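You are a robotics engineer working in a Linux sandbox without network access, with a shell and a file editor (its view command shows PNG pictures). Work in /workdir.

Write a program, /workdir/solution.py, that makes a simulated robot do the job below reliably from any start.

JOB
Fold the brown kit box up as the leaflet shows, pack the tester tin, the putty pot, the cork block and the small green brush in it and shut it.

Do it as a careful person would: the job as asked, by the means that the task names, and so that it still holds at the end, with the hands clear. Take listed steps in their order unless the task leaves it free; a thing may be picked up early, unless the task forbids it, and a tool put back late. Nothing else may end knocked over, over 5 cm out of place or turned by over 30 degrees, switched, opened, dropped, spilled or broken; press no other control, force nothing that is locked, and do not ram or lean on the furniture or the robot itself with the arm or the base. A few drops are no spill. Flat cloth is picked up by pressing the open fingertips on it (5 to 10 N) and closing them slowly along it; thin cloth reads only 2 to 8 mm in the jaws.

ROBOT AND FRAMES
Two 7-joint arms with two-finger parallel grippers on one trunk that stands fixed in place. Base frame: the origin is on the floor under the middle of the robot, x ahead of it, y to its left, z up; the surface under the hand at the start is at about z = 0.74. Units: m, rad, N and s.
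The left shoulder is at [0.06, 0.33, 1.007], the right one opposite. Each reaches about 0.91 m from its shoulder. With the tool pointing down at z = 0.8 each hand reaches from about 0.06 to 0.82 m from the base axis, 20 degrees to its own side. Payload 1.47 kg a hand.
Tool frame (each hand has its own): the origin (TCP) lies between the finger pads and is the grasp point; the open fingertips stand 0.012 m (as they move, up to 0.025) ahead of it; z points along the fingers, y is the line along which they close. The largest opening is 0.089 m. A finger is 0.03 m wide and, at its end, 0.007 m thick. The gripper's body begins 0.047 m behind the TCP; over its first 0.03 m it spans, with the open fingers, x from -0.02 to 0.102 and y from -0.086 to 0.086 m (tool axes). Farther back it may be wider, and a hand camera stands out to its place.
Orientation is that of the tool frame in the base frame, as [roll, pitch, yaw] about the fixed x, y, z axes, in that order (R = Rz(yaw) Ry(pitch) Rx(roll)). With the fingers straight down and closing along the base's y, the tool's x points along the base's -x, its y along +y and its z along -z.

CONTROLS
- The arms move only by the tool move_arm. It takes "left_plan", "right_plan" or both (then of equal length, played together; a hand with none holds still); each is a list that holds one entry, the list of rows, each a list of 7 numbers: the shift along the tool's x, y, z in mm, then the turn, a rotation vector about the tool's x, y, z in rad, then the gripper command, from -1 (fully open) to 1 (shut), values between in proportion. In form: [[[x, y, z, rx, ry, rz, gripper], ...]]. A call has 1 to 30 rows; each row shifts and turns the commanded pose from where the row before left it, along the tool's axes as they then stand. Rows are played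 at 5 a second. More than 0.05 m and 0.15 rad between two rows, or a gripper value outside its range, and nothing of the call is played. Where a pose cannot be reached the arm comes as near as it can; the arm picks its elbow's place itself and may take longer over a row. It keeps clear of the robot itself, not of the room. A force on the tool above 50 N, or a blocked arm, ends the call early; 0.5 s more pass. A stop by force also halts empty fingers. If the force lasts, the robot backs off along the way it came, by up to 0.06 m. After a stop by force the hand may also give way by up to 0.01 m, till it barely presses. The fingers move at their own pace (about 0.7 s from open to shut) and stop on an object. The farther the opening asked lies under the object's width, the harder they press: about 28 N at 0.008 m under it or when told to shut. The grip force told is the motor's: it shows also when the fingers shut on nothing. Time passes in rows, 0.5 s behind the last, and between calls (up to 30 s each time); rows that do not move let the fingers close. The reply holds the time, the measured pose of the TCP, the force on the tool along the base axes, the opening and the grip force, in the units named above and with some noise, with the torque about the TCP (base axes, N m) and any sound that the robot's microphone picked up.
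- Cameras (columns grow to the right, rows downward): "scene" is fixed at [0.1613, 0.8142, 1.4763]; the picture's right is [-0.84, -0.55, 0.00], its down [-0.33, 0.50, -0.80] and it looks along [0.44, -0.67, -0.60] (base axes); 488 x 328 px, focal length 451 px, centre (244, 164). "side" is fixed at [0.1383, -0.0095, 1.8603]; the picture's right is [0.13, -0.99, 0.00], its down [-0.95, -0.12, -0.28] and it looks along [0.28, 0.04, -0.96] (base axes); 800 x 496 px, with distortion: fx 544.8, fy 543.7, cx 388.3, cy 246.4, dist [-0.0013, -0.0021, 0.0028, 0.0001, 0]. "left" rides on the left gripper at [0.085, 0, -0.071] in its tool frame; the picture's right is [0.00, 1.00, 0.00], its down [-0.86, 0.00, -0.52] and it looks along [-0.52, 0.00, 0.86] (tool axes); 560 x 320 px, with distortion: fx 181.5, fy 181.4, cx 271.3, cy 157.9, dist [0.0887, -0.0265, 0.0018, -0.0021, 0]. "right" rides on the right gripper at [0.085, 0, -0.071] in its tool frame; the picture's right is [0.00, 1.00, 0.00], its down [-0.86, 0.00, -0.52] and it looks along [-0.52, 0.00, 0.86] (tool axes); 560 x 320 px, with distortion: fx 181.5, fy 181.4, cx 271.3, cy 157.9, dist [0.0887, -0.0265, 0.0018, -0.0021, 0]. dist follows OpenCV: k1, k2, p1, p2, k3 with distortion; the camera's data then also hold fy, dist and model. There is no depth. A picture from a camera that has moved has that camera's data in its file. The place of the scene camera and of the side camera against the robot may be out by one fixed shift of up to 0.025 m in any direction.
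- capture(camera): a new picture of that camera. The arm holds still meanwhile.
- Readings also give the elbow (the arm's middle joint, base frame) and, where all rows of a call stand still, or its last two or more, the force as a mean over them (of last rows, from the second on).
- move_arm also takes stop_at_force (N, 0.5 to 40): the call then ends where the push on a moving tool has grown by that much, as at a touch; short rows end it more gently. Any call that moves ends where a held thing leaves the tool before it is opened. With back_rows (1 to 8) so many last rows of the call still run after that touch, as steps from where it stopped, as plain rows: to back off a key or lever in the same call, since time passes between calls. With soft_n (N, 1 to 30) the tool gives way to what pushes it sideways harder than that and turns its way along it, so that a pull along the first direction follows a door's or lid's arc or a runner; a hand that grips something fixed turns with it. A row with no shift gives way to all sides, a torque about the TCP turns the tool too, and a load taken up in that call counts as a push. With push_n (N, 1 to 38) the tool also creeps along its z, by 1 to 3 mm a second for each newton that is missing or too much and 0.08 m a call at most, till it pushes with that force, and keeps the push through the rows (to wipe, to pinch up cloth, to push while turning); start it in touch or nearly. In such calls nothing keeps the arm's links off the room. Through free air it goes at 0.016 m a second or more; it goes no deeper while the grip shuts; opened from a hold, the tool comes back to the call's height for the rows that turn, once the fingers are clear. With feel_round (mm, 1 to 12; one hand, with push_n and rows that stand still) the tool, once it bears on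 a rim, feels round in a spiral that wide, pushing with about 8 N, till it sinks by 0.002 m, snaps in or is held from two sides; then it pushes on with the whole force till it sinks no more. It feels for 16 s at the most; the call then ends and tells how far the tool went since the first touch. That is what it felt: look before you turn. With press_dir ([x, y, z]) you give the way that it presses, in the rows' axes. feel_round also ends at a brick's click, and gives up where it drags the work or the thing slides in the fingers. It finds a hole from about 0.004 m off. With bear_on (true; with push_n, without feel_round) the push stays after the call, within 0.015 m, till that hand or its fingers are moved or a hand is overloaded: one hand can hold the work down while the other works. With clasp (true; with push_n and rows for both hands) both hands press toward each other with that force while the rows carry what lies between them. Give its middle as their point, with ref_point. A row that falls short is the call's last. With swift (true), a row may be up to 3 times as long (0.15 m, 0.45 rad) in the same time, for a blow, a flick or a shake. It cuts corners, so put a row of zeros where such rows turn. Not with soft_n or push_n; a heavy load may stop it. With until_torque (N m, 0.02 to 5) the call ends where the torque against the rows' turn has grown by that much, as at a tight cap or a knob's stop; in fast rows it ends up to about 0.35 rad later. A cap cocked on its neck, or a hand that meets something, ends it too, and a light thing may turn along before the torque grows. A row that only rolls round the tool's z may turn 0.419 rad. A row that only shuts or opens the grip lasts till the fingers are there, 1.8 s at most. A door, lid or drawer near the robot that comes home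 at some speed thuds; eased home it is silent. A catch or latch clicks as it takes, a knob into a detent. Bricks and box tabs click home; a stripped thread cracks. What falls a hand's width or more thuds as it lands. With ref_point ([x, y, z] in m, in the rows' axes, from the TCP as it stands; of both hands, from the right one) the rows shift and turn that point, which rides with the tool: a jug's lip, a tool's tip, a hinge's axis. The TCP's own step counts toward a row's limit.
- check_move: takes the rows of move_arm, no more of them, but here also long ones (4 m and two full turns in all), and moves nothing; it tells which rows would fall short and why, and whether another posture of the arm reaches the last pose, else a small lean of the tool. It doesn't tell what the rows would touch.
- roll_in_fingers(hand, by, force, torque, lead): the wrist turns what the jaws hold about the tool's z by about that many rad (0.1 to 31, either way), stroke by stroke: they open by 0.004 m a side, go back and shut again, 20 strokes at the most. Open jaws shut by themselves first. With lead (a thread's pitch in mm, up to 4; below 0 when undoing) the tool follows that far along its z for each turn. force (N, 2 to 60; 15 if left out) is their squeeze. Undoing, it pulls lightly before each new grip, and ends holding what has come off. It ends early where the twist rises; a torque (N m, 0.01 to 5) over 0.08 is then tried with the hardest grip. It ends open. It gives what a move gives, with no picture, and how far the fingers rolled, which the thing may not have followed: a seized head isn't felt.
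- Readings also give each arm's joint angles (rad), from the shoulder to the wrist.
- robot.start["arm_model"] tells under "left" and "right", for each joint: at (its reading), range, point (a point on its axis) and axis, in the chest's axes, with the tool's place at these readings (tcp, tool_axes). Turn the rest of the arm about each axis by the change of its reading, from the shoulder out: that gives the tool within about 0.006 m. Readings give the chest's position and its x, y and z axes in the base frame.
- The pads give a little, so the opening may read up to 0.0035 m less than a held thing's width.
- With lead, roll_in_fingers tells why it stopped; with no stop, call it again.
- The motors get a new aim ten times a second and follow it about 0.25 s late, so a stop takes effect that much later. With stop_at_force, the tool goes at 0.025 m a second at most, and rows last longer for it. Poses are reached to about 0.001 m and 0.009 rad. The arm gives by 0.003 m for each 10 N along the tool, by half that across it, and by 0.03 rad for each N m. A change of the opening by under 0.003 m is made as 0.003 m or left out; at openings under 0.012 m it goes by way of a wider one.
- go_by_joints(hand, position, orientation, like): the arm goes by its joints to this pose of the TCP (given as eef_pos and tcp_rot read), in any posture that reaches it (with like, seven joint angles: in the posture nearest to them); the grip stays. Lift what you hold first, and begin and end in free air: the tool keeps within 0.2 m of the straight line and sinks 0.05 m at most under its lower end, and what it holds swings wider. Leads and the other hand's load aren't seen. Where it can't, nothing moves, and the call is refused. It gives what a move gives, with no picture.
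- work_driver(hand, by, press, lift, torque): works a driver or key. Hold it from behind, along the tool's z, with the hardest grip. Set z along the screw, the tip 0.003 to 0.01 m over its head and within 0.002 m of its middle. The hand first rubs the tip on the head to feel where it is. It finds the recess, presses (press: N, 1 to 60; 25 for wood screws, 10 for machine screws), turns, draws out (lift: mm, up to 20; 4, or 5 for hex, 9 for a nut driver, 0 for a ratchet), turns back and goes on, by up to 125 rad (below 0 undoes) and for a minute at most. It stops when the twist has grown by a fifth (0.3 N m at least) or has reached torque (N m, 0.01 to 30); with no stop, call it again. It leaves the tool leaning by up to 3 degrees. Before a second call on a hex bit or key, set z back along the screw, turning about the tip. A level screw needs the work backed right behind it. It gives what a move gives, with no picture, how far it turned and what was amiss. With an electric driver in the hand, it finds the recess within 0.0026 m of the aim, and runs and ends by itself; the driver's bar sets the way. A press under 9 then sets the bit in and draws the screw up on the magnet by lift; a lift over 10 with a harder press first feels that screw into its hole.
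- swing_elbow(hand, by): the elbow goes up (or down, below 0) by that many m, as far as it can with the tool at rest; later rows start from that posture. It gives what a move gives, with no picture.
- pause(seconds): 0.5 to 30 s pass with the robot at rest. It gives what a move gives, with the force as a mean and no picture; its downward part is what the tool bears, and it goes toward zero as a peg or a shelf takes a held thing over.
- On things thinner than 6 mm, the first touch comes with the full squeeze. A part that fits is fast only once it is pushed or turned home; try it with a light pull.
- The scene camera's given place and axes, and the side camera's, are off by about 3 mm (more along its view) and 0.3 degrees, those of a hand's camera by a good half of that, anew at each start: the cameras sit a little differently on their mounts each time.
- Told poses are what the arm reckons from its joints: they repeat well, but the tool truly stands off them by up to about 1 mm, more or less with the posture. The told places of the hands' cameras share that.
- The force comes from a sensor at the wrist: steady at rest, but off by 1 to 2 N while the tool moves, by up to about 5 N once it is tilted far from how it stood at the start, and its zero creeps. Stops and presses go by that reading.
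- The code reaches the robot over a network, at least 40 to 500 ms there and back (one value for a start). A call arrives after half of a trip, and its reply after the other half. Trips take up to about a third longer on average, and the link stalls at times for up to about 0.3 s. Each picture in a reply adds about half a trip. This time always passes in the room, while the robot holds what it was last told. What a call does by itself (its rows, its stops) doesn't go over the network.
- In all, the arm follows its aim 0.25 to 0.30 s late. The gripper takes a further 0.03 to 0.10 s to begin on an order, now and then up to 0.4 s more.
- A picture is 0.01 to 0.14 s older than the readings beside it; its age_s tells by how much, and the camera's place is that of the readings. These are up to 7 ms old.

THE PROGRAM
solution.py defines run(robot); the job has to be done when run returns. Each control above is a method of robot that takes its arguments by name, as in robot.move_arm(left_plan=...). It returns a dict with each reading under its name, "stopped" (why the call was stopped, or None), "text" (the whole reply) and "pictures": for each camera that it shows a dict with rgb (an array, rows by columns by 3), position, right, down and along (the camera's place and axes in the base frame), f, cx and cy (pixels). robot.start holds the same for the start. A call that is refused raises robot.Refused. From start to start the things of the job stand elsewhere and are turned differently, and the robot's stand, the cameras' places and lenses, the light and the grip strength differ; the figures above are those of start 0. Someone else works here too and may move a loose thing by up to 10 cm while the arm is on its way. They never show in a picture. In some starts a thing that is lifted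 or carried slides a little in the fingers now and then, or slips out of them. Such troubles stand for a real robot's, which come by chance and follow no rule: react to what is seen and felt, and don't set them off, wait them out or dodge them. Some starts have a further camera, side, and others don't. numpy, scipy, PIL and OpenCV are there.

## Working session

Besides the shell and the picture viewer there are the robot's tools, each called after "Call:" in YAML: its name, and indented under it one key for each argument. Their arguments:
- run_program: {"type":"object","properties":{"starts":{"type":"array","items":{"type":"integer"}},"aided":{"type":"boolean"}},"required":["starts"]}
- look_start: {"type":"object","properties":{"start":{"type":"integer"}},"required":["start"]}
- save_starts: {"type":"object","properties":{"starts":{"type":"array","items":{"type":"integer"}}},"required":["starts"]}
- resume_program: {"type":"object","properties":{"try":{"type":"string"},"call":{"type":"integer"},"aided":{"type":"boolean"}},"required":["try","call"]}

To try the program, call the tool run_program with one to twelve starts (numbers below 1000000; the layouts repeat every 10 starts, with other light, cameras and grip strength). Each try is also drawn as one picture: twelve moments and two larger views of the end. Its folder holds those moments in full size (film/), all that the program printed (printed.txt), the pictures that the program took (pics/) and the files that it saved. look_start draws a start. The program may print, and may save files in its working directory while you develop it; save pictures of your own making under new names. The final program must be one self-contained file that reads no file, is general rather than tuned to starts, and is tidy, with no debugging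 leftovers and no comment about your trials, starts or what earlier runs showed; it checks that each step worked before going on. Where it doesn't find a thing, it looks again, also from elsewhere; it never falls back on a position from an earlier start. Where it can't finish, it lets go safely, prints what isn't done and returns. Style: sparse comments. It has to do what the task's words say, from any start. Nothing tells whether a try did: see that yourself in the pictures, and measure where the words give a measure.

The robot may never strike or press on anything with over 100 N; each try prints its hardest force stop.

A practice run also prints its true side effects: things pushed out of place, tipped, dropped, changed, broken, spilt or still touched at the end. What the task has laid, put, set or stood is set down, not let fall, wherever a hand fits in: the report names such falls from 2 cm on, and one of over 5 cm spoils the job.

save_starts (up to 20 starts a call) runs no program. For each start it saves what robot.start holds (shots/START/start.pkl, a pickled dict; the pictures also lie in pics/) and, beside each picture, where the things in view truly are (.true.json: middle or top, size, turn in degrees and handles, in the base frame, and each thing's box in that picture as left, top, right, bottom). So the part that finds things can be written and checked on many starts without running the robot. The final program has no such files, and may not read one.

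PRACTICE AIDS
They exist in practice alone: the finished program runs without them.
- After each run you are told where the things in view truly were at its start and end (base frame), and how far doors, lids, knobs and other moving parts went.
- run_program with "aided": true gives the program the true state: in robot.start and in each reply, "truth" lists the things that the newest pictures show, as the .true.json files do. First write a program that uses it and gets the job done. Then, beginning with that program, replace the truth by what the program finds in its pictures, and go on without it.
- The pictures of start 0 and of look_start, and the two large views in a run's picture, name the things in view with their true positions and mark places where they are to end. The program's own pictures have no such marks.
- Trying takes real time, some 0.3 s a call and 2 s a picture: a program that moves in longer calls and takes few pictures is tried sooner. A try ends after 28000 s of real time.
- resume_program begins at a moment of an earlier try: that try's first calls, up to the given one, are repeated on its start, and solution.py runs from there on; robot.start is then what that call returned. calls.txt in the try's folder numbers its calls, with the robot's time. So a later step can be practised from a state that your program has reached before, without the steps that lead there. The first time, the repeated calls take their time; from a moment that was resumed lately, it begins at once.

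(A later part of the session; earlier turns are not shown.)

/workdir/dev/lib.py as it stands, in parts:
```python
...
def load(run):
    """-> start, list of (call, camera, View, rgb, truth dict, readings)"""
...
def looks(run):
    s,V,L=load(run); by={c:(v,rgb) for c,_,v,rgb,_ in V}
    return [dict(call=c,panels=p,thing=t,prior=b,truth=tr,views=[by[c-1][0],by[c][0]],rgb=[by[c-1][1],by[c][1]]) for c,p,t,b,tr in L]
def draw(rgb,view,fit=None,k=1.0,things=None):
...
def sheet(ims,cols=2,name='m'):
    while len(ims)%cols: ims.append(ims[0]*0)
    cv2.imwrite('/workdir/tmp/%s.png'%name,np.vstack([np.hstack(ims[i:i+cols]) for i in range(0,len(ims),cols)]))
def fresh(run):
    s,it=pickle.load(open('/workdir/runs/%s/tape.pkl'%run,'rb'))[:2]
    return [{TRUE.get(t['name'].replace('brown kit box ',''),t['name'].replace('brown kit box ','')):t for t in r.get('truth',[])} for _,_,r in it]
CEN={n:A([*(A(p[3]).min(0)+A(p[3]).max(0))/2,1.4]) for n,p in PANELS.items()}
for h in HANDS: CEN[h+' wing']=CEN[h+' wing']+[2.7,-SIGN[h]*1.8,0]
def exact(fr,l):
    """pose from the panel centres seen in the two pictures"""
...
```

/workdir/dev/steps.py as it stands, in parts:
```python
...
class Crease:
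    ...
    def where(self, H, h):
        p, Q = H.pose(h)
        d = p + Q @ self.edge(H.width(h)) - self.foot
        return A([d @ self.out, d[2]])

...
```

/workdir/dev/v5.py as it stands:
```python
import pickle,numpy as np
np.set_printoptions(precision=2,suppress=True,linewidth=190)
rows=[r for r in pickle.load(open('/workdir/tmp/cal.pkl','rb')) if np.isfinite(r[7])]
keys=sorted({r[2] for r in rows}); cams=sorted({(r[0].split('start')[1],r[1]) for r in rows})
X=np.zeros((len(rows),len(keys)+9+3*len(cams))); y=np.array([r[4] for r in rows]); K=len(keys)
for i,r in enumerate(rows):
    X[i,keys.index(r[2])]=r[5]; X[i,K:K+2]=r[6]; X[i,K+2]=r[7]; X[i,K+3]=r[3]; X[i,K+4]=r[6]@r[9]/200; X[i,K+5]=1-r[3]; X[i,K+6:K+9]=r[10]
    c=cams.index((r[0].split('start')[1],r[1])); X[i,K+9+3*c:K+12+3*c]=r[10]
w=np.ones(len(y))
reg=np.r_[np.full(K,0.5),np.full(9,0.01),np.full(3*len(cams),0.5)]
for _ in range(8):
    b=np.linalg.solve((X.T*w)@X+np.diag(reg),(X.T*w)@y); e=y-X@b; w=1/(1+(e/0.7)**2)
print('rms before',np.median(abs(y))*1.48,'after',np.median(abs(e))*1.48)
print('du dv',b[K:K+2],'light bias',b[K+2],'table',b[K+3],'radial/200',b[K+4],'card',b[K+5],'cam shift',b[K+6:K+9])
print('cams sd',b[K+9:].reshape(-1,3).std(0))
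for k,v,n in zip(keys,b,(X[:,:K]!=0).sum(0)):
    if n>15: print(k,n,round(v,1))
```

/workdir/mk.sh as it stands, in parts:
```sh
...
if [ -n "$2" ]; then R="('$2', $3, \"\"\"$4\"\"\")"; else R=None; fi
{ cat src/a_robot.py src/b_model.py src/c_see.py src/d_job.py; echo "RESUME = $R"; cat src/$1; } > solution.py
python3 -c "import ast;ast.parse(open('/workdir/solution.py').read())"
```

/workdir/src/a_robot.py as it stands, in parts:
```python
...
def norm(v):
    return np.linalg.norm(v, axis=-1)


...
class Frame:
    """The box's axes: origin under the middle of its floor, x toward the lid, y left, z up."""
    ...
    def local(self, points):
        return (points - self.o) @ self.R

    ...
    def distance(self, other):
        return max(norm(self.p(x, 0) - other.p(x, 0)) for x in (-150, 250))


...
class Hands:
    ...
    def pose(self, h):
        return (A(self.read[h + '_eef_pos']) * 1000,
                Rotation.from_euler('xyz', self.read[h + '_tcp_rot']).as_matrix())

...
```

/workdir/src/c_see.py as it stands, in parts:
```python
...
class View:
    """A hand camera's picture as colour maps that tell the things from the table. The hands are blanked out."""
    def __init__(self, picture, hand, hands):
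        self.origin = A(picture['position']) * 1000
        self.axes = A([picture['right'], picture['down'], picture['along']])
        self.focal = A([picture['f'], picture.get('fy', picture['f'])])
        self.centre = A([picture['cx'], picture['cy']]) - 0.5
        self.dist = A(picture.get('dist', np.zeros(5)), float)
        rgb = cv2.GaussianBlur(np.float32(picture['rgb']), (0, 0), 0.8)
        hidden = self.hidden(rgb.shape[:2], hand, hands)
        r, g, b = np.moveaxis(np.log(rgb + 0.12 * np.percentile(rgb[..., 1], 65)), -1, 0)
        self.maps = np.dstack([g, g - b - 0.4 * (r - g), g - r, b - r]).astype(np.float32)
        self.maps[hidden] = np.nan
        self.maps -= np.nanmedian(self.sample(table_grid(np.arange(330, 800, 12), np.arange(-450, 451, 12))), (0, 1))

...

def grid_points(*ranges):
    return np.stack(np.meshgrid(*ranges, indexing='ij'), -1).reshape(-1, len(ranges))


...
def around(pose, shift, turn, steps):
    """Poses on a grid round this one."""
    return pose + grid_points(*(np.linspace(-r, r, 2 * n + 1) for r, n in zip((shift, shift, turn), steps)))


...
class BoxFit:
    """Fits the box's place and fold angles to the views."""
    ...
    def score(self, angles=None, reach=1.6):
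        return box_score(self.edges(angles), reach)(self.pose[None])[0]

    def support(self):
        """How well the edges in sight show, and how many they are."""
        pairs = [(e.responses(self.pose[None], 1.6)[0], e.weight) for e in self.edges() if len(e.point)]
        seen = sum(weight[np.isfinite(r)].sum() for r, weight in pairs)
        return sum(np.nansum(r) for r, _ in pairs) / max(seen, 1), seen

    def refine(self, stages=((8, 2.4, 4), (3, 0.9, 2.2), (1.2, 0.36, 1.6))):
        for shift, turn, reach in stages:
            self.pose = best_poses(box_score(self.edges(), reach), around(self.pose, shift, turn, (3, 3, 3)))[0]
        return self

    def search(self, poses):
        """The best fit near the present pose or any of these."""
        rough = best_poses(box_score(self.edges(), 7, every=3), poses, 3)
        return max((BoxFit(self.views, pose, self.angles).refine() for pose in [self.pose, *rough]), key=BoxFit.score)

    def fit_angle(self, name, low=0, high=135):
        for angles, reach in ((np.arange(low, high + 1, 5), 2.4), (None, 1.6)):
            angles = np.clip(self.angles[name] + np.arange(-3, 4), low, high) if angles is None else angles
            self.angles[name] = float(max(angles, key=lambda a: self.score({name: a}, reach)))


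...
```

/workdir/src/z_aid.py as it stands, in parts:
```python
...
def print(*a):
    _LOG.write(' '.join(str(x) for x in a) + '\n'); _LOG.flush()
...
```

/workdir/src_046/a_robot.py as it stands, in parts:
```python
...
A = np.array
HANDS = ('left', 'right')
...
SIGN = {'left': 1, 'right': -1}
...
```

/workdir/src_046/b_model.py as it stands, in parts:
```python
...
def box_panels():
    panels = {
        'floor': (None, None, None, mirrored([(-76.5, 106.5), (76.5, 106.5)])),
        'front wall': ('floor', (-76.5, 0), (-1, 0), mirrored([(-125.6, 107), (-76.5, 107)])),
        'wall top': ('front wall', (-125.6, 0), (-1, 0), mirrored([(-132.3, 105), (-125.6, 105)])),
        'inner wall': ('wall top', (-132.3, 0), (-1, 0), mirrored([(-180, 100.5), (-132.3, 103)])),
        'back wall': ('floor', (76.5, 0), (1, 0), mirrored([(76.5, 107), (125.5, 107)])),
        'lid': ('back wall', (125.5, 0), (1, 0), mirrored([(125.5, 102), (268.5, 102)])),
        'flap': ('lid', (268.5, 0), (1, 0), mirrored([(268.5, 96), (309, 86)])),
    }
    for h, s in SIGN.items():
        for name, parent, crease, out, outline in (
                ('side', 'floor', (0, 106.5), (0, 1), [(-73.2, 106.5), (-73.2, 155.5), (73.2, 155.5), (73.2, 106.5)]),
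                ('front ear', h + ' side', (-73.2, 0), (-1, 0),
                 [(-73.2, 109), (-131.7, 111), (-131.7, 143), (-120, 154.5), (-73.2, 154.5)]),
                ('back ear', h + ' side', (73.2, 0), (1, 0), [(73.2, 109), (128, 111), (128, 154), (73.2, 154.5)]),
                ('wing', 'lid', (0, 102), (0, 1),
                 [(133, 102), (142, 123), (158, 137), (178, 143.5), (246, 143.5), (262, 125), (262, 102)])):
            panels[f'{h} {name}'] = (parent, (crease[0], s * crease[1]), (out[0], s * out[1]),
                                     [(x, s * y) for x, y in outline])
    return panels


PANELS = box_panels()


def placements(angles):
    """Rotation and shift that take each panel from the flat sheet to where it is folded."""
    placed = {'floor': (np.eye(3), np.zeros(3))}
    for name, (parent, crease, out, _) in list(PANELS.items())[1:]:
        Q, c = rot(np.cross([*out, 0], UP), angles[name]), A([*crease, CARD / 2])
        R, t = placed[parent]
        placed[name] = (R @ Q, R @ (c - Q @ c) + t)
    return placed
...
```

View /workdir/tmp/m.png

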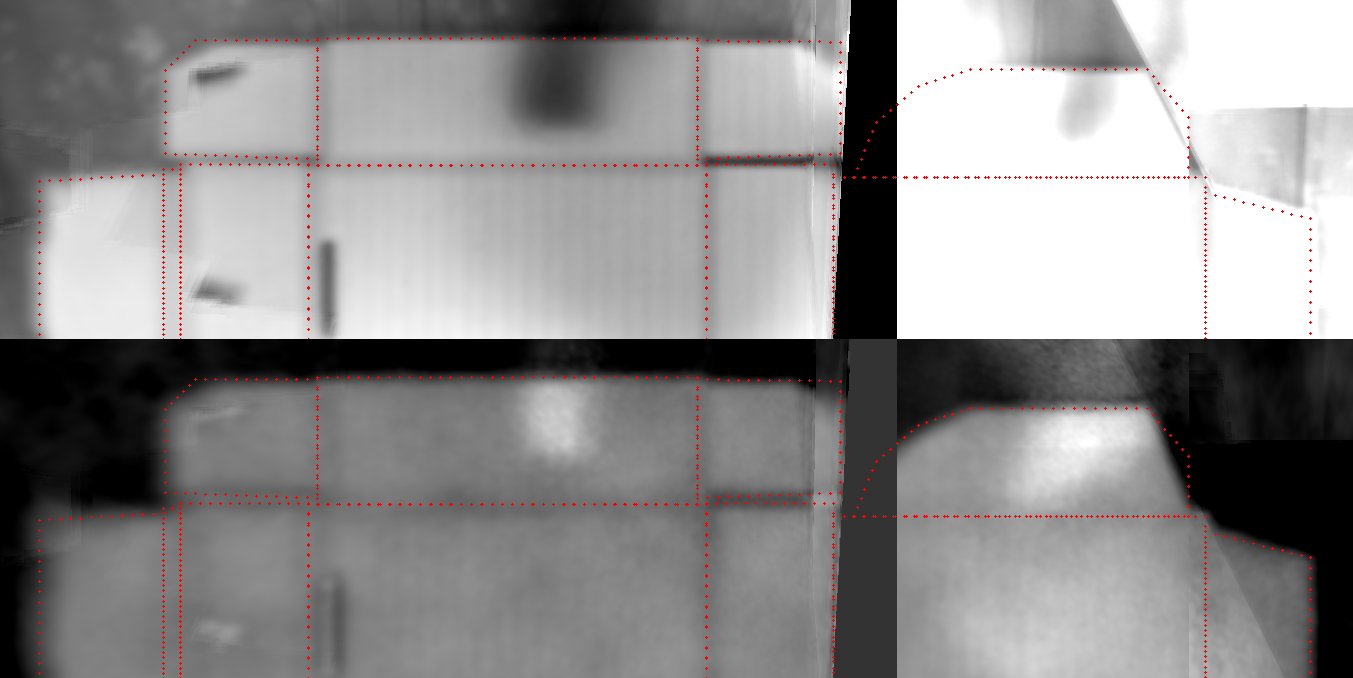

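```bash
cd /workdir && cat > dev/v7.py <<'EOF'
exec(open('/workdir/dev/lib.py').read())
np.set_printoptions(precision=2)
for run in '046_start0 046_start1 046_start6 047_start3 047_start5 047_start8'.split():
    s,V,L=load(run)
    for cam in HANDS:
        out=[]
        for ch in (0,2):
            XX=[];YY=[]
            for v in [v for v in V if v[1]==cam][::4]:
                im=np.log(cv2.GaussianBlur(np.float32(v[3]),(0,0),1.2)+15)
                g=im[...,1]; gx=cv2.Sobel(g,-1,1,0)/8; gy=cv2.Sobel(g,-1,0,1)/8; yy,xx=np.mgrid[:320,:560]; xx=(xx-280)/280; yy=(yy-160)/280
                hp=lambda a:a-cv2.GaussianBlur(a,(0,0),3)
                cols=[gx,gy,gx*xx+gy*yy,g,cv2.Laplacian(g,-1)]
                m=np.hypot(gx,gy)>0.03
                XX.append(np.stack([hp(np.float32(c))[m] for c in cols],1)); YY.append(hp(im[...,ch]-g)[m])
            X,y=np.vstack(XX),np.concatenate(YY); out.append(np.linalg.lstsq(X,y,rcond=None)[0])
        print(run,cam,*out)
EOF
python3 dev/v7.py
```

```text
046_start0 left [ 0.    0.    0.   -0.02  0.05] [-0.   -0.01  0.    0.01 -0.05]
046_start0 right [ 0.   -0.01  0.04 -0.03  0.09] [ 0.01 -0.02  0.    0.02 -0.04]
046_start1 left [-0.   -0.01  0.01 -0.02  0.12] [ 0.01  0.01 -0.02 -0.02 -0.12]
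046_start1 right [-0.01  0.01 -0.   -0.04  0.06] [-0.01 -0.01 -0.03  0.02 -0.06]
046_start6 left [-0.    0.01  0.01 -0.03  0.06] [ 0.01 -0.   -0.03 -0.01 -0.09]
046_start6 right [-0.    0.01  0.02 -0.04  0.07] [-0.   -0.01 -0.04  0.   -0.11]
047_start3 left [-0.    0.01 -0.02 -0.02  0.06] [ 0.01 -0.01 -0.02  0.01 -0.05]
047_start3 right [ 0.02  0.01  0.   -0.03  0.05] [-0.02 -0.01 -0.01  0.01 -0.07]
047_start5 left [-0.    0.01  0.   -0.04  0.05] [ 0.   -0.01 -0.03  0.01 -0.09]
047_start5 right [ 0.01  0.01  0.02 -0.04  0.05] [-0.01 -0.02 -0.02  0.02 -0.08]
047_start8 left [-0.    0.01 -0.01 -0.04  0.04] [ 0.   -0.01 -0.01  0.02 -0.07]
047_start8 right [ 0.    0.    0.01 -0.04  0.05] [-0.   -0.01  0.01  0.01 -0.06]
```

```bash
cd /workdir && python3 - <<'EOF'
def sub(path, old, new):
    s = open(path).read()
    assert s.count(old) == 1, (path, old, s.count(old))
    open(path, 'w').write(s.replace(old, new))
sub('src/b_model.py',"[(133, 102), (142, 123), (158, 137), (178, 143.5), (246, 143.5), (262, 125), (262, 102)]","[(132, 102), (142, 122), (158, 136), (180, 143), (246, 143), (265, 102)]")
sub('src/c_see.py',"""        rgb = cv2.GaussianBlur(np.float32(picture['rgb']), (0, 0), 0.8)
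        hidden = self.hidden(rgb.shape[:2], hand, hands)
        r, g, b = np.moveaxis(np.log(rgb + 0.12 * np.percentile(rgb[..., 1], 65)), -1, 0)
        self.maps = np.dstack([g, g - b - 0.4 * (r - g), g - r, b - r]).astype(np.float32)
        self.maps[hidden] = np.nan
""","""        rgb = np.float32(picture['rgb'])
        rgb += 0.12 * np.percentile(rgb[..., 1], 65)
        r, g, b = np.moveaxis(np.log(blurred(rgb, 1.1)), -1, 0)
        grey = rgb.mean(-1)
        self.maps = np.dstack([blurred(grey, 0.7) / blurred(grey, 9), g - b - 0.4 * (r - g), g - r, b - r])
        self.maps[self.hidden(grey.shape, hand, hands)] = np.nan
""")
sub('src/c_see.py',"def grid_points(","def blurred(image, sigma):\n    return cv2.GaussianBlur(image, (0, 0), sigma)\n\n\ndef grid_points(")
sub('dev/lib.py',"CEN[h+' wing']=CEN[h+' wing']+[2.7,-SIGN[h]*1.8,0]","CEN[h+' wing']=A([200.2,SIGN[h]*121,1.4])")
s=open('dev/v5.py').read().replace("print(k,n,round(v,1))","print(' '.join(map(str,k)),n,round(v,1),end=' | ')")
open('dev/v5.py','w').write(s)
EOF
python3 dev/v4.py; python3 dev/v5.py
```

```text
12022
rms before 1.6474892007020245 after 0.6819690452024552
du dv [-0.02 -0.33] light bias 0.6945808207452544 table -0.433356406648778 radial/200 0.18682212325929062 card -0.29914991522575834 cam shift [-0.46 -1.09  0.31]
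cams sd [1.08 1.12 2.33]
back ear  0.0 -1.0 942 2.4 | back ear  0.0 1.0 764 -2.8 | back ear  1.0 0.0 813 2.1 | back ear crease -1.0 0.0 611 0.8 | back wall  0.0 1.0 362 0.1 | back wall crease -1.0 0.0 204 3.4 | flap  0.2 1.0 136 0.6 | flap  1.0 0.0 234 1.3 | flap crease -1.0 0.0 72 0.9 | front ear  -1.0 0.0 258 2.3 | front ear  0.0 -1.0 476 3.0 | front ear  0.0 1.0 647 -1.4 | front ear crease 1.0 0.0 474 2.7 | front wall  0.0 1.0 263 1.4 | front wall crease 1.0 0.0 111 -0.8 | inner wall  -1.0 0.0 643 1.5 | inner wall  -0.1 1.0 355 2.5 | inner wall crease 1.0 0.0 554 1.4 | lid crease -1.0 0.0 35 -0.3 | side  0.0 1.0 867 -0.2 | side crease 0.0 -1.0 1035 1.5 | wall top crease 1.0 0.0 406 -0.3 | wing  -0.9 0.4 295 2.0 | wing  -0.7 0.8 395 -0.6 | wing  -0.3 1.0 304 -0.7 | wing  0.0 1.0 225 0.1 | wing  0.9 0.4 197 -0.7 | wing crease 0.0 -1.0 344 0.9 | 
```

```bash
cd /workdir && cat > dev/v3.py <<'EOF'
exec(open('/workdir/dev/lib.py').read())
if len(sys.argv)>1: exec(open(sys.argv[1]).read())
runs='045_start2 045_start4 046_start0 046_start1 046_start6 046_start9 047_start3 047_start5 047_start7 047_start8'.split()
res={}
for run in runs:
    L=looks(run); fr=fresh(run); seen=set()
    for i,l in enumerate(L):
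        p,ang,T=exact(fr,l)
        if p is None: continue
        k='thing' if l['thing'] else (l['panels'] or ['slide'])[-1].split()[-1]
        if k=='wall': k=l['panels'][0].split()[0]
        if l['thing']: k+='2' if l['thing'] in seen else '1'; seen.add(l['thing'])
        F=Frame(*p); f=BoxFit(l['views'],p,ang).refine(); G=Frame(*f.pose)
        x=200 if k in('wing','flap') else 0
        d=F.local(G.p(x,0))-[x,0,0]
        res.setdefault(k,[]).append([d[0],d[1],f.pose[2]-p[2],f.support()[0]])
for k,v in res.items():
    v=A(v); print('%-7s n%3d mean %s sd %s max %s sup %.2f min %.2f'%(k,len(v),v[:,:3].mean(0),v[:,:3].std(0),abs(v[:,:3]).max(0),v[:,3].mean(),v[:,3].min()))
EOF
cat > tmp/var1.py <<'EOF'
_i=View.__init__
def init(self,picture,hand,hands):
    _i(self,picture,hand,hands)
    rgb=np.float32(picture['rgb']); rgb+=0.12*np.percentile(rgb[...,1],65)
    grey=rgb.mean(-1)**2.2
    m=blurred(grey,0.7)/blurred(grey,9)/2
    self.maps[...,0]=np.where(np.isnan(self.maps[...,0]),np.nan,m)
View.__init__=init
EOF
(python3 dev/v3.py > tmp/o1.txt &  python3 dev/v3.py tmp/var1.py > tmp/o2.txt; wait); cat tmp/o1.txt; echo; cat tmp/o2.txt
```

```text
side    n 40 mean [-0.3  0.6  0. ] sd [2.3 1.1 0.3] max [5.  2.9 0.7] sup 0.30 min 0.15
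ear     n 40 mean [1.6 0.7 0. ] sd [1.4 1.  0.3] max [4.5 3.  0.9] sup 0.34 min 0.17
front   n 23 mean [ 0.6  0.2 -0.1] sd [1.8 1.  0.2] max [4.3 2.9 0.7] sup 0.33 min 0.22
slide   n 40 mean [-0.7 -0.1 -0. ] sd [1.5 1.1 0.4] max [3.4 2.9 0.8] sup 0.34 min 0.24
flap    n 20 mean [ 1.2 -0.  -0.1] sd [1.4 1.  0.2] max [4.2 2.1 0.4] sup 0.32 min 0.24
wing    n 44 mean [2.4 0.2 0.1] sd [1.8 1.  0.3] max [11.1  2.3  0.9] sup 0.31 min 0.22
back    n 20 mean [-0.1  0.4  0.1] sd [1.  1.6 0.2] max [2.3 3.2 0.6] sup 0.33 min 0.29
thing1  n 40 mean [2.6 0.5 0.3] sd [1.7 1.7 0.6] max [6.5 3.7 1.5] sup 0.45 min 0.39
thing2  n 47 mean [1.2 1.1 0. ] sd [1.6 2.  0.4] max [5.2 5.6 0.7] sup 0.40 min 0.33
lid     n 26 mean [-2.1  0.4  0.2] sd [5.3 2.9 0.6] max [15.5  9.   1.7] sup 0.29 min -0.04

side    n 40 mean [-0.1  0.6  0.1] sd [2.2 1.1 0.3] max [5.  3.  0.7] sup 0.30 min 0.15
ear     n 40 mean [1.6 0.7 0. ] sd [1.4 1.  0.3] max [5.  2.9 0.7] sup 0.32 min 0.16
front   n 23 mean [ 0.3  0.3 -0.1] sd [1.9 0.9 0.3] max [3.8 2.9 0.8] sup 0.31 min 0.20
slide   n 40 mean [-0.7 -0.1  0. ] sd [1.4 1.  0.4] max [3.4 2.9 0.9] sup 0.33 min 0.23
flap    n 20 mean [ 1.1 -0.1 -0.1] sd [1.4 1.  0.2] max [4.3 2.3 0.5] sup 0.31 min 0.22
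wing    n 44 mean [2.3 0.3 0.1] sd [1.8 1.  0.2] max [11.3  2.4  0.6] sup 0.29 min 0.19
back    n 20 mean [-0.1  0.4  0.1] sd [1.  1.5 0.2] max [2.3 3.2 0.4] sup 0.32 min 0.28
thing1  n 40 mean [2.4 0.5 0.3] sd [1.7 1.7 0.5] max [6.1 3.9 1.6] sup 0.43 min 0.37
thing2  n 47 mean [1.1 1.  0.1] sd [1.5 1.9 0.4] max [5.1 5.5 0.7] sup 0.38 min 0.32
lid     n 26 mean [-2.1  0.4  0.2] sd [5.2 3.  0.7] max [15.5  9.7  2.6] sup 0.28 min -0.06
```

```bash
cd /workdir && cat > dev/v8.py <<'EOF'
exec(open('/workdir/dev/lib.py').read())
runs='045_start2 045_start4 046_start0 046_start1 046_start6 046_start9 047_start3 047_start5 047_start7 047_start8'.split()
bad=[]
for run in runs:
    L=looks(run); fr=fresh(run)
    for i,l in enumerate(L):
        if 'lid' not in l['panels']: continue
        p,ang,T=exact(fr,l)
        if p is None: continue
        F=Frame(*p); f=BoxFit(l['views'],p,ang).refine(); G=Frame(*f.pose); d=F.local(G.o)
        print(run[2:],i,d[:2],'%.1f %.2f %d'%(f.pose[2]-p[2],*f.support()),[round(ang[n]) for n in ('back wall','lid','flap')],[n in T for n in ('back wall','lid','flap')])
        if norm(d[:2])>5: bad.append([draw(r,v,BoxFit(l['views'],p,ang),1.1) for r,v in zip(l['rgb'],l['views'])])
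sheet(sum(bad[:1]+bad[-2:],[]))
EOF
python3 dev/v8.py
```

```text
5_start2 33 [ 1.7 -3. ] 0.1 0.37 630 [40, 0, 53] [False, False, False]
5_start2 34 [ 0.4 -1. ] -0.3 0.31 506 [88, 95, 85] [False, True, True]
5_start4 31 [-0.6 -1.1] 0.2 0.39 630 [40, 0, 54] [False, False, False]
5_start4 32 [-4.5 -0.1] -0.4 0.29 659 [53, 40, 63] [False, False, True]
5_start4 33 [-2.3 -0.6] -0.1 0.32 646 [52, 41, 63] [False, False, True]
6_start0 30 [-1.7  3.4] -0.3 0.32 630 [40, 0, 53] [False, False, False]
6_start0 31 [-0.5  2. ] 0.2 0.33 576 [87, 93, 87] [False, True, True]
6_start1 30 [ 0.8 -0.4] 0.4 0.36 620 [40, 0, 53] [False, False, False]
6_start1 31 [1.1 1.4] 0.5 0.33 571 [88, 93, 86] [False, True, True]
6_start6 30 [-0.1 -2.1] 0.2 0.36 637 [39, 0, 53] [False, False, False]
6_start6 31 [-1.  -2.1] 0.4 0.36 569 [88, 94, 86] [False, True, True]
6_start9 32 [ 0.4 -0.4] 0.0 0.40 629 [39, 0, 54] [False, False, False]
6_start9 33 [-0.1 -0.6] -0.4 0.30 641 [39, 0, 54] [False, False, True]
6_start9 34 [-14.   9.] 1.4 -0.04 420 [91, 16, 42] [False, True, True]
6_start9 35 [-13.9   5. ] 1.7 0.05 530 [91, 16, 42] [False, False, True]
6_start9 36 [-12.5   1.8] 1.4 0.00 470 [91, 18, 42] [False, False, True]
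6_start9 37 [-15.5   5.1] -0.3 0.05 524 [91, 18, 42] [False, False, True]
7_start3 32 [2.  0.8] -0.3 0.32 629 [40, 0, 54] [False, False, True]
7_start3 33 [-0.1  3.3] -1.1 0.25 640 [40, 0, 54] [False, False, False]
7_start3 34 [1.5 1.1] 0.2 0.30 569 [88, 94, 86] [False, True, True]
7_start5 34 [ 1.7 -4.7] 0.3 0.38 636 [40, 0, 54] [False, False, True]
7_start5 35 [ 2.9 -3.2] -0.3 0.34 565 [88, 94, 86] [False, True, True]
7_start7 30 [-0.6 -2.3] -0.0 0.38 625 [41, 0, 55] [False, False, False]
7_start7 31 [-0.6 -1.4] -0.1 0.39 571 [88, 93, 86] [False, True, True]
7_start8 32 [ 0.6 -0.2] 0.3 0.36 623 [40, 0, 54] [False, False, False]
7_start8 33 [0.3 0.4] 0.4 0.35 571 [88, 93, 86] [False, True, True]
```

View /workdir/tmp/m.png

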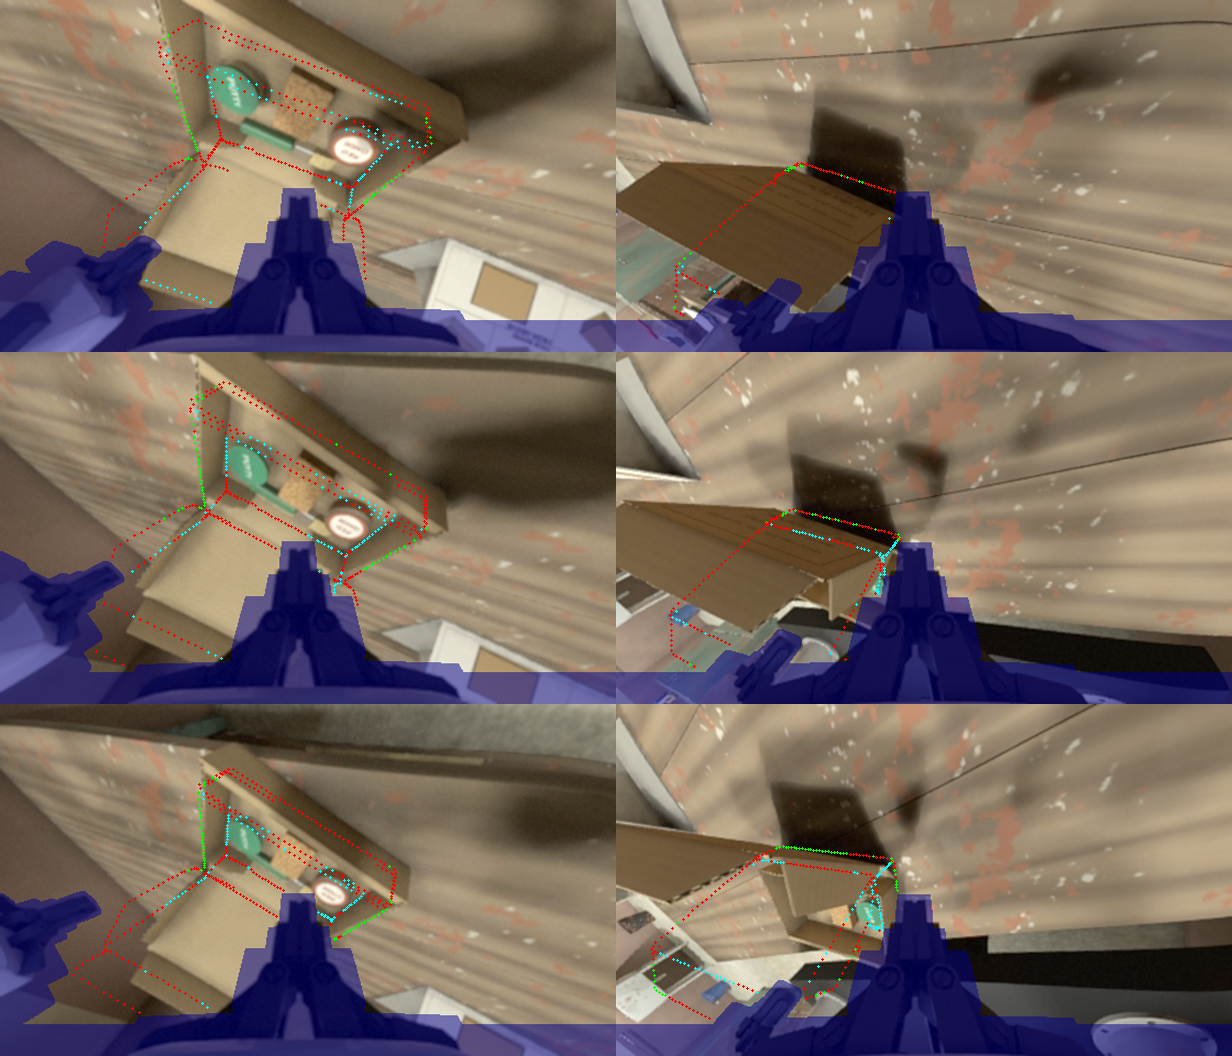

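```bash
cd /workdir && python3 - <<'EOF'
def sub(path, old, new):
    s = open(path).read()
    assert s.count(old) == 1, (path, old, s.count(old))
    open(path, 'w').write(s.replace(old, new))
sub('src/c_see.py',"""    def fit_angle(self, name, low=0, high=135):
        for angles, reach in ((np.arange(low, high + 1, 5), 2.4), (None, 1.6)):
            angles = np.clip(self.angles[name] + np.arange(-3, 4), low, high) if angles is None else angles
            self.angles[name] = float(max(angles, key=lambda a: self.score({name: a}, reach)))
""","""    def fit_angle(self, name, angles, reach):
        angles = angles[angles >= (-45 if 'ear' in name else 0)]
        self.angles[name] = float(max(angles, key=lambda a: self.score({name: a}, reach)))

    def fit_angles(self, names):
        \"\"\"Panels that hang on each other are tried in their usual states first.\"\"\"
        if names in USUAL_STATES:
            fits = [BoxFit(self.views, self.pose, {**self.angles, **dict(zip(names, state))}) for state in USUAL_STATES[names]]
            for fit in fits:
                for name in names:
                    fit.fit_angle(name, fit.angles[name] + np.arange(-8, 9, 4), 3)
            self.angles = max(fits, key=lambda fit: fit.score(reach=2.4)).angles
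        else:
            for name in names:
                self.fit_angle(name, np.arange(-45, 126, 5), 2.4)
        self.refine()
        for name in names:
            self.fit_angle(name, self.angles[name] + np.arange(-4, 5), 1.6)
        return self
""")
sub('src/b_model.py',"""PANELS = box_panels()
""","""PANELS = box_panels()
FRONT = ('front wall', 'wall top', 'inner wall')
LID = ('back wall', 'lid', 'flap')
USUAL_STATES = {
    FRONT: [(0, 0, 0), (0, 15, 7), (15, 18, 12), (32, 20, 15), (50, 22, 18), (50, 40, 30), (50, 56, 40), (68, 70, 40),
            (88, 90, 30), (88, 90, 60), (90, 90, 90)],
    LID: [(40, 0, 53), (52, 8, 53), (52, 25, 55), (52, 40, 63), (60, 52, 63), (75, 55, 65), (88, 60, 70), (88, 78, 85),
          (88, 93, 86)],
}
""")
EOF
cat > dev/v9.py <<'EOF'
exec(open('/workdir/dev/lib.py').read())
import time
rng=np.random.default_rng(0); res={}; t0=time.time(); n=0
for run in sys.argv[2:]:
    L=looks(run); fr=fresh(run)
    for i,l in enumerate(L):
        p,ang,T=exact(fr,l)
        if p is None or (run=='046_start9' and i>33): continue
        names=tuple(l['panels']); names=LID if 'lid' in names else names
        pose,prior=l['prior'][0],dict(l['prior'][1])
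        if sys.argv[1]=='hard':
            pose=pose+rng.uniform(-1,1,3)*[70,70,15]
            for k in names[-2:] if 'side' in ''.join(names[:1]) else names: prior[k]=90.-ang[k] if k not in('back wall','flap') else 0. if ang[k]>20 else 45.
            if names==LID: prior.update(zip(LID,(40,0,53) if ang['lid']>60 else (88,93,86)))
        f=BoxFit(l['views'],pose,prior).search(around(pose,108,24,(9,9,4))).fit_angles(names); n+=1
        e=Frame(*f.pose).distance(Frame(*p)); da={k:f.angles[k]-ang[k] for k in names}
        for k,v in da.items(): res.setdefault((k.replace('left ','').replace('right ',''),ang[k]>20),[]).append(v)
        if e>7 or max(map(abs,da.values()),default=0)>8 or f.support()[0]<0.17:
            print(run[2:],i,'err %.0f sup %.2f/%d'%(e,*f.support()),{k:(round(f.angles[k]),round(ang[k]),'' if k in T else 'stale') for k in names if abs(da[k])>5})
print(' | '.join('%s%s %.1f±%.1f'%(k[0],'^' if k[1] else '_',np.median(v),np.std(v)) for k,v in sorted(res.items())),'%.1fs/look'%((time.time()-t0)/n))
EOF
(python3 dev/v9.py easy 045_start2 045_start4 046_start0 046_start1 046_start6 > tmp/o1.txt &  python3 dev/v9.py easy 046_start9 047_start3 047_start5 047_start7 047_start8 > tmp/o2.txt; wait); cat tmp/o1.txt tmp/o2.txt
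```

```text
5_start2 3 err 8 sup 0.25/321 {'right side': (85, 91, '')}
5_start2 9 err 3 sup 0.40/435 {'wall top': (101, 79, ''), 'inner wall': (90, 100, '')}
5_start2 34 err 1 sup 0.30/579 {'back wall': (96, 88, 'stale'), 'lid': (86, 95, ''), 'flap': (77, 85, '')}
5_start4 3 err 7 sup 0.25/332 {}
5_start4 32 err 5 sup 0.42/673 {'back wall': (44, 53, 'stale'), 'flap': (56, 63, '')}
6_start0 9 err 0 sup 0.34/559 {'wall top': (98, 88, '')}
6_start0 31 err 3 sup 0.34/569 {'flap': (74, 87, '')}
6_start1 3 err 34 sup 0.26/366 {}
6_start1 6 err 3 sup 0.35/403 {'right side': (80, 91, ''), 'right back ear': (-20, -28, '')}
6_start1 31 err 2 sup 0.30/584 {'back wall': (96, 88, 'stale'), 'lid': (86, 93, ''), 'flap': (76, 86, '')}
6_start6 6 err 3 sup 0.31/415 {'left side': (80, 90, '')}
6_start6 24 err 8 sup 0.48/233 {}
6_start6 28 err 9 sup 0.47/309 {}
6_start6 31 err 2 sup 0.36/590 {'back wall': (95, 88, 'stale'), 'lid': (86, 94, ''), 'flap': (73, 86, '')}
back ear_ 2.0±2.3 | back ear^ 0.0±1.3 | back wall_ 0.0±0.4 | back wall^ -0.4±4.4 | flap_ 0.0±1.7 | flap^ -4.6±4.1 | front ear_ 0.3±1.9 | front ear^ 2.5±2.1 | front wall_ 1.0±0.5 | front wall^ -0.4±1.8 | inner wall_ 0.0±0.0 | inner wall^ 0.5±5.1 | lid_ -0.3±0.0 | lid^ -4.1±4.7 | side_ 0.0±0.9 | side^ -2.3±3.5 | wall top_ 0.5±1.9 | wall top^ 6.9±6.5 | wing_ -0.2±1.3 | wing^ -3.6±1.8 2.7s/look
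6_start9 1 err 10 sup 0.24/280 {}
6_start9 4 err 7 sup 0.22/363 {'left side': (80, 91, '')}
6_start9 9 err 4 sup 0.33/468 {'front wall': (80, 89, ''), 'wall top': (98, 93, '')}
6_start9 13 err 4 sup 0.27/432 {'flap': (45, 53, '')}
7_start3 3 err 29 sup 0.24/345 {'right side': (86, 91, '')}
7_start3 4 err 3 sup 0.27/356 {'right side': (80, 91, ''), 'right back ear': (-20, -29, '')}
7_start3 5 err 9 sup 0.32/385 {}
7_start3 6 err 6 sup 0.33/413 {'left side': (80, 89, ''), 'left front ear': (-1, -29, '')}
7_start3 7 err 7 sup 0.37/448 {}
7_start3 11 err 3 sup 0.37/506 {'wall top': (100, 90, '')}
7_start3 24 err 7 sup 0.47/212 {}
7_start3 34 err 3 sup 0.32/579 {'back wall': (97, 88, 'stale'), 'lid': (86, 94, ''), 'flap': (79, 86, '')}
7_start5 0 err 2 sup 0.15/166 {}
7_start5 1 err 2 sup 0.15/272 {'left side': (85, 90, '')}
7_start5 3 err 9 sup 0.16/311 {'right side': (45, 90, '')}
7_start5 4 err 12 sup 0.14/358 {'right side': (76, 90, ''), 'right back ear': (-19, -26, ''), 'right front ear': (27, -26, '')}
7_start5 6 err 6 sup 0.21/395 {'left back ear': (-5, -27, ''), 'left front ear': (2, -27, '')}
7_start5 8 err 4 sup 0.23/434 {'front wall': (83, 0, ''), 'wall top': (99, 0, ''), 'inner wall': (89, 0, '')}
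7_start5 9 err 5 sup 0.28/481 {'front wall': (81, 89, ''), 'wall top': (98, 92, '')}
7_start5 15 err 14 sup 0.21/430 {}
7_start5 24 err 8 sup 0.47/216 {}
7_start5 26 err 10 sup 0.41/275 {}
7_start5 29 err 7 sup 0.47/218 {}
7_start5 32 err 11 sup 0.40/352 {}
7_start5 35 err 5 sup 0.32/575 {'back wall': (96, 88, 'stale'), 'lid': (86, 94, ''), 'flap': (77, 86, '')}
7_start7 13 err 3 sup 0.26/434 {'flap': (46, 54, '')}
7_start7 30 err 2 sup 0.39/609 {'flap': (44, 55, 'stale')}
7_start7 31 err 4 sup 0.37/563 {'flap': (98, 86, '')}
7_start8 6 err 5 sup 0.35/414 {'left side': (80, 89, '')}
7_start8 9 err 1 sup 0.35/568 {'wall top': (97, 88, '')}
7_start8 33 err 2 sup 0.32/582 {'back wall': (96, 88, 'stale'), 'lid': (86, 93, ''), 'flap': (77, 86, '')}
back ear_ 4.0±6.0 | back ear^ 1.0±1.8 | back wall_ 1.0±0.5 | back wall^ -0.6±4.1 | flap_ 0.0±0.8 | flap^ -6.9±5.2 | front ear_ 3.3±17.8 | front ear^ 1.6±3.0 | front wall_ 3.0±28.6 | front wall^ -3.4±3.5 | inner wall_ 0.0±31.0 | inner wall^ 1.9±1.7 | lid_ -0.3±0.3 | lid^ -7.5±3.2 | side_ 0.0±1.6 | side^ -1.9±8.7 | wall top_ 1.0±34.3 | wall top^ 8.0±1.8 | wing_ 1.3±3.3 | wing^ -3.5±2.1 2.6s/look
```

```bash
cd /workdir && cat > dev/v2.py <<'EOF'
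exec(open('/workdir/dev/lib.py').read())
ims=[]
for a in sys.argv[1:]:
    run,i=a.split(':'); y=i.endswith('y'); l=looks(run)[int(i.rstrip('y'))]; p,ang,T=exact(fresh(run),l)
    f=BoxFit(l['views'],p,ang).refine(); print(a,l['panels'],f.support(),f.pose-p)
    ims+=[draw(r,v,f,1.1) for r,v in zip(l['rgb'],l['views'])]
    if y: ims+=[cv2.resize(cv2.applyColorMap(np.uint8(np.clip((np.nan_to_num(v.maps[...,1])+0.12)/0.3,0,1)*255),cv2.COLORMAP_JET),ims[0].shape[1::-1]) for v in l['views']]
sheet(ims)
EOF
python3 dev/v2.py 047_start5:3y 047_start5:8
```

```text
047_start5:3y ['right side'] (np.float64(0.19946138944994818), np.float64(350.66171329758254)) [-1.5  1.5 -0.3]
047_start5:8 ['front wall', 'wall top', 'inner wall'] (np.float64(0.21735494027136146), np.float64(372.5638716005199)) [ 1.  -1.7 -0.2]
```

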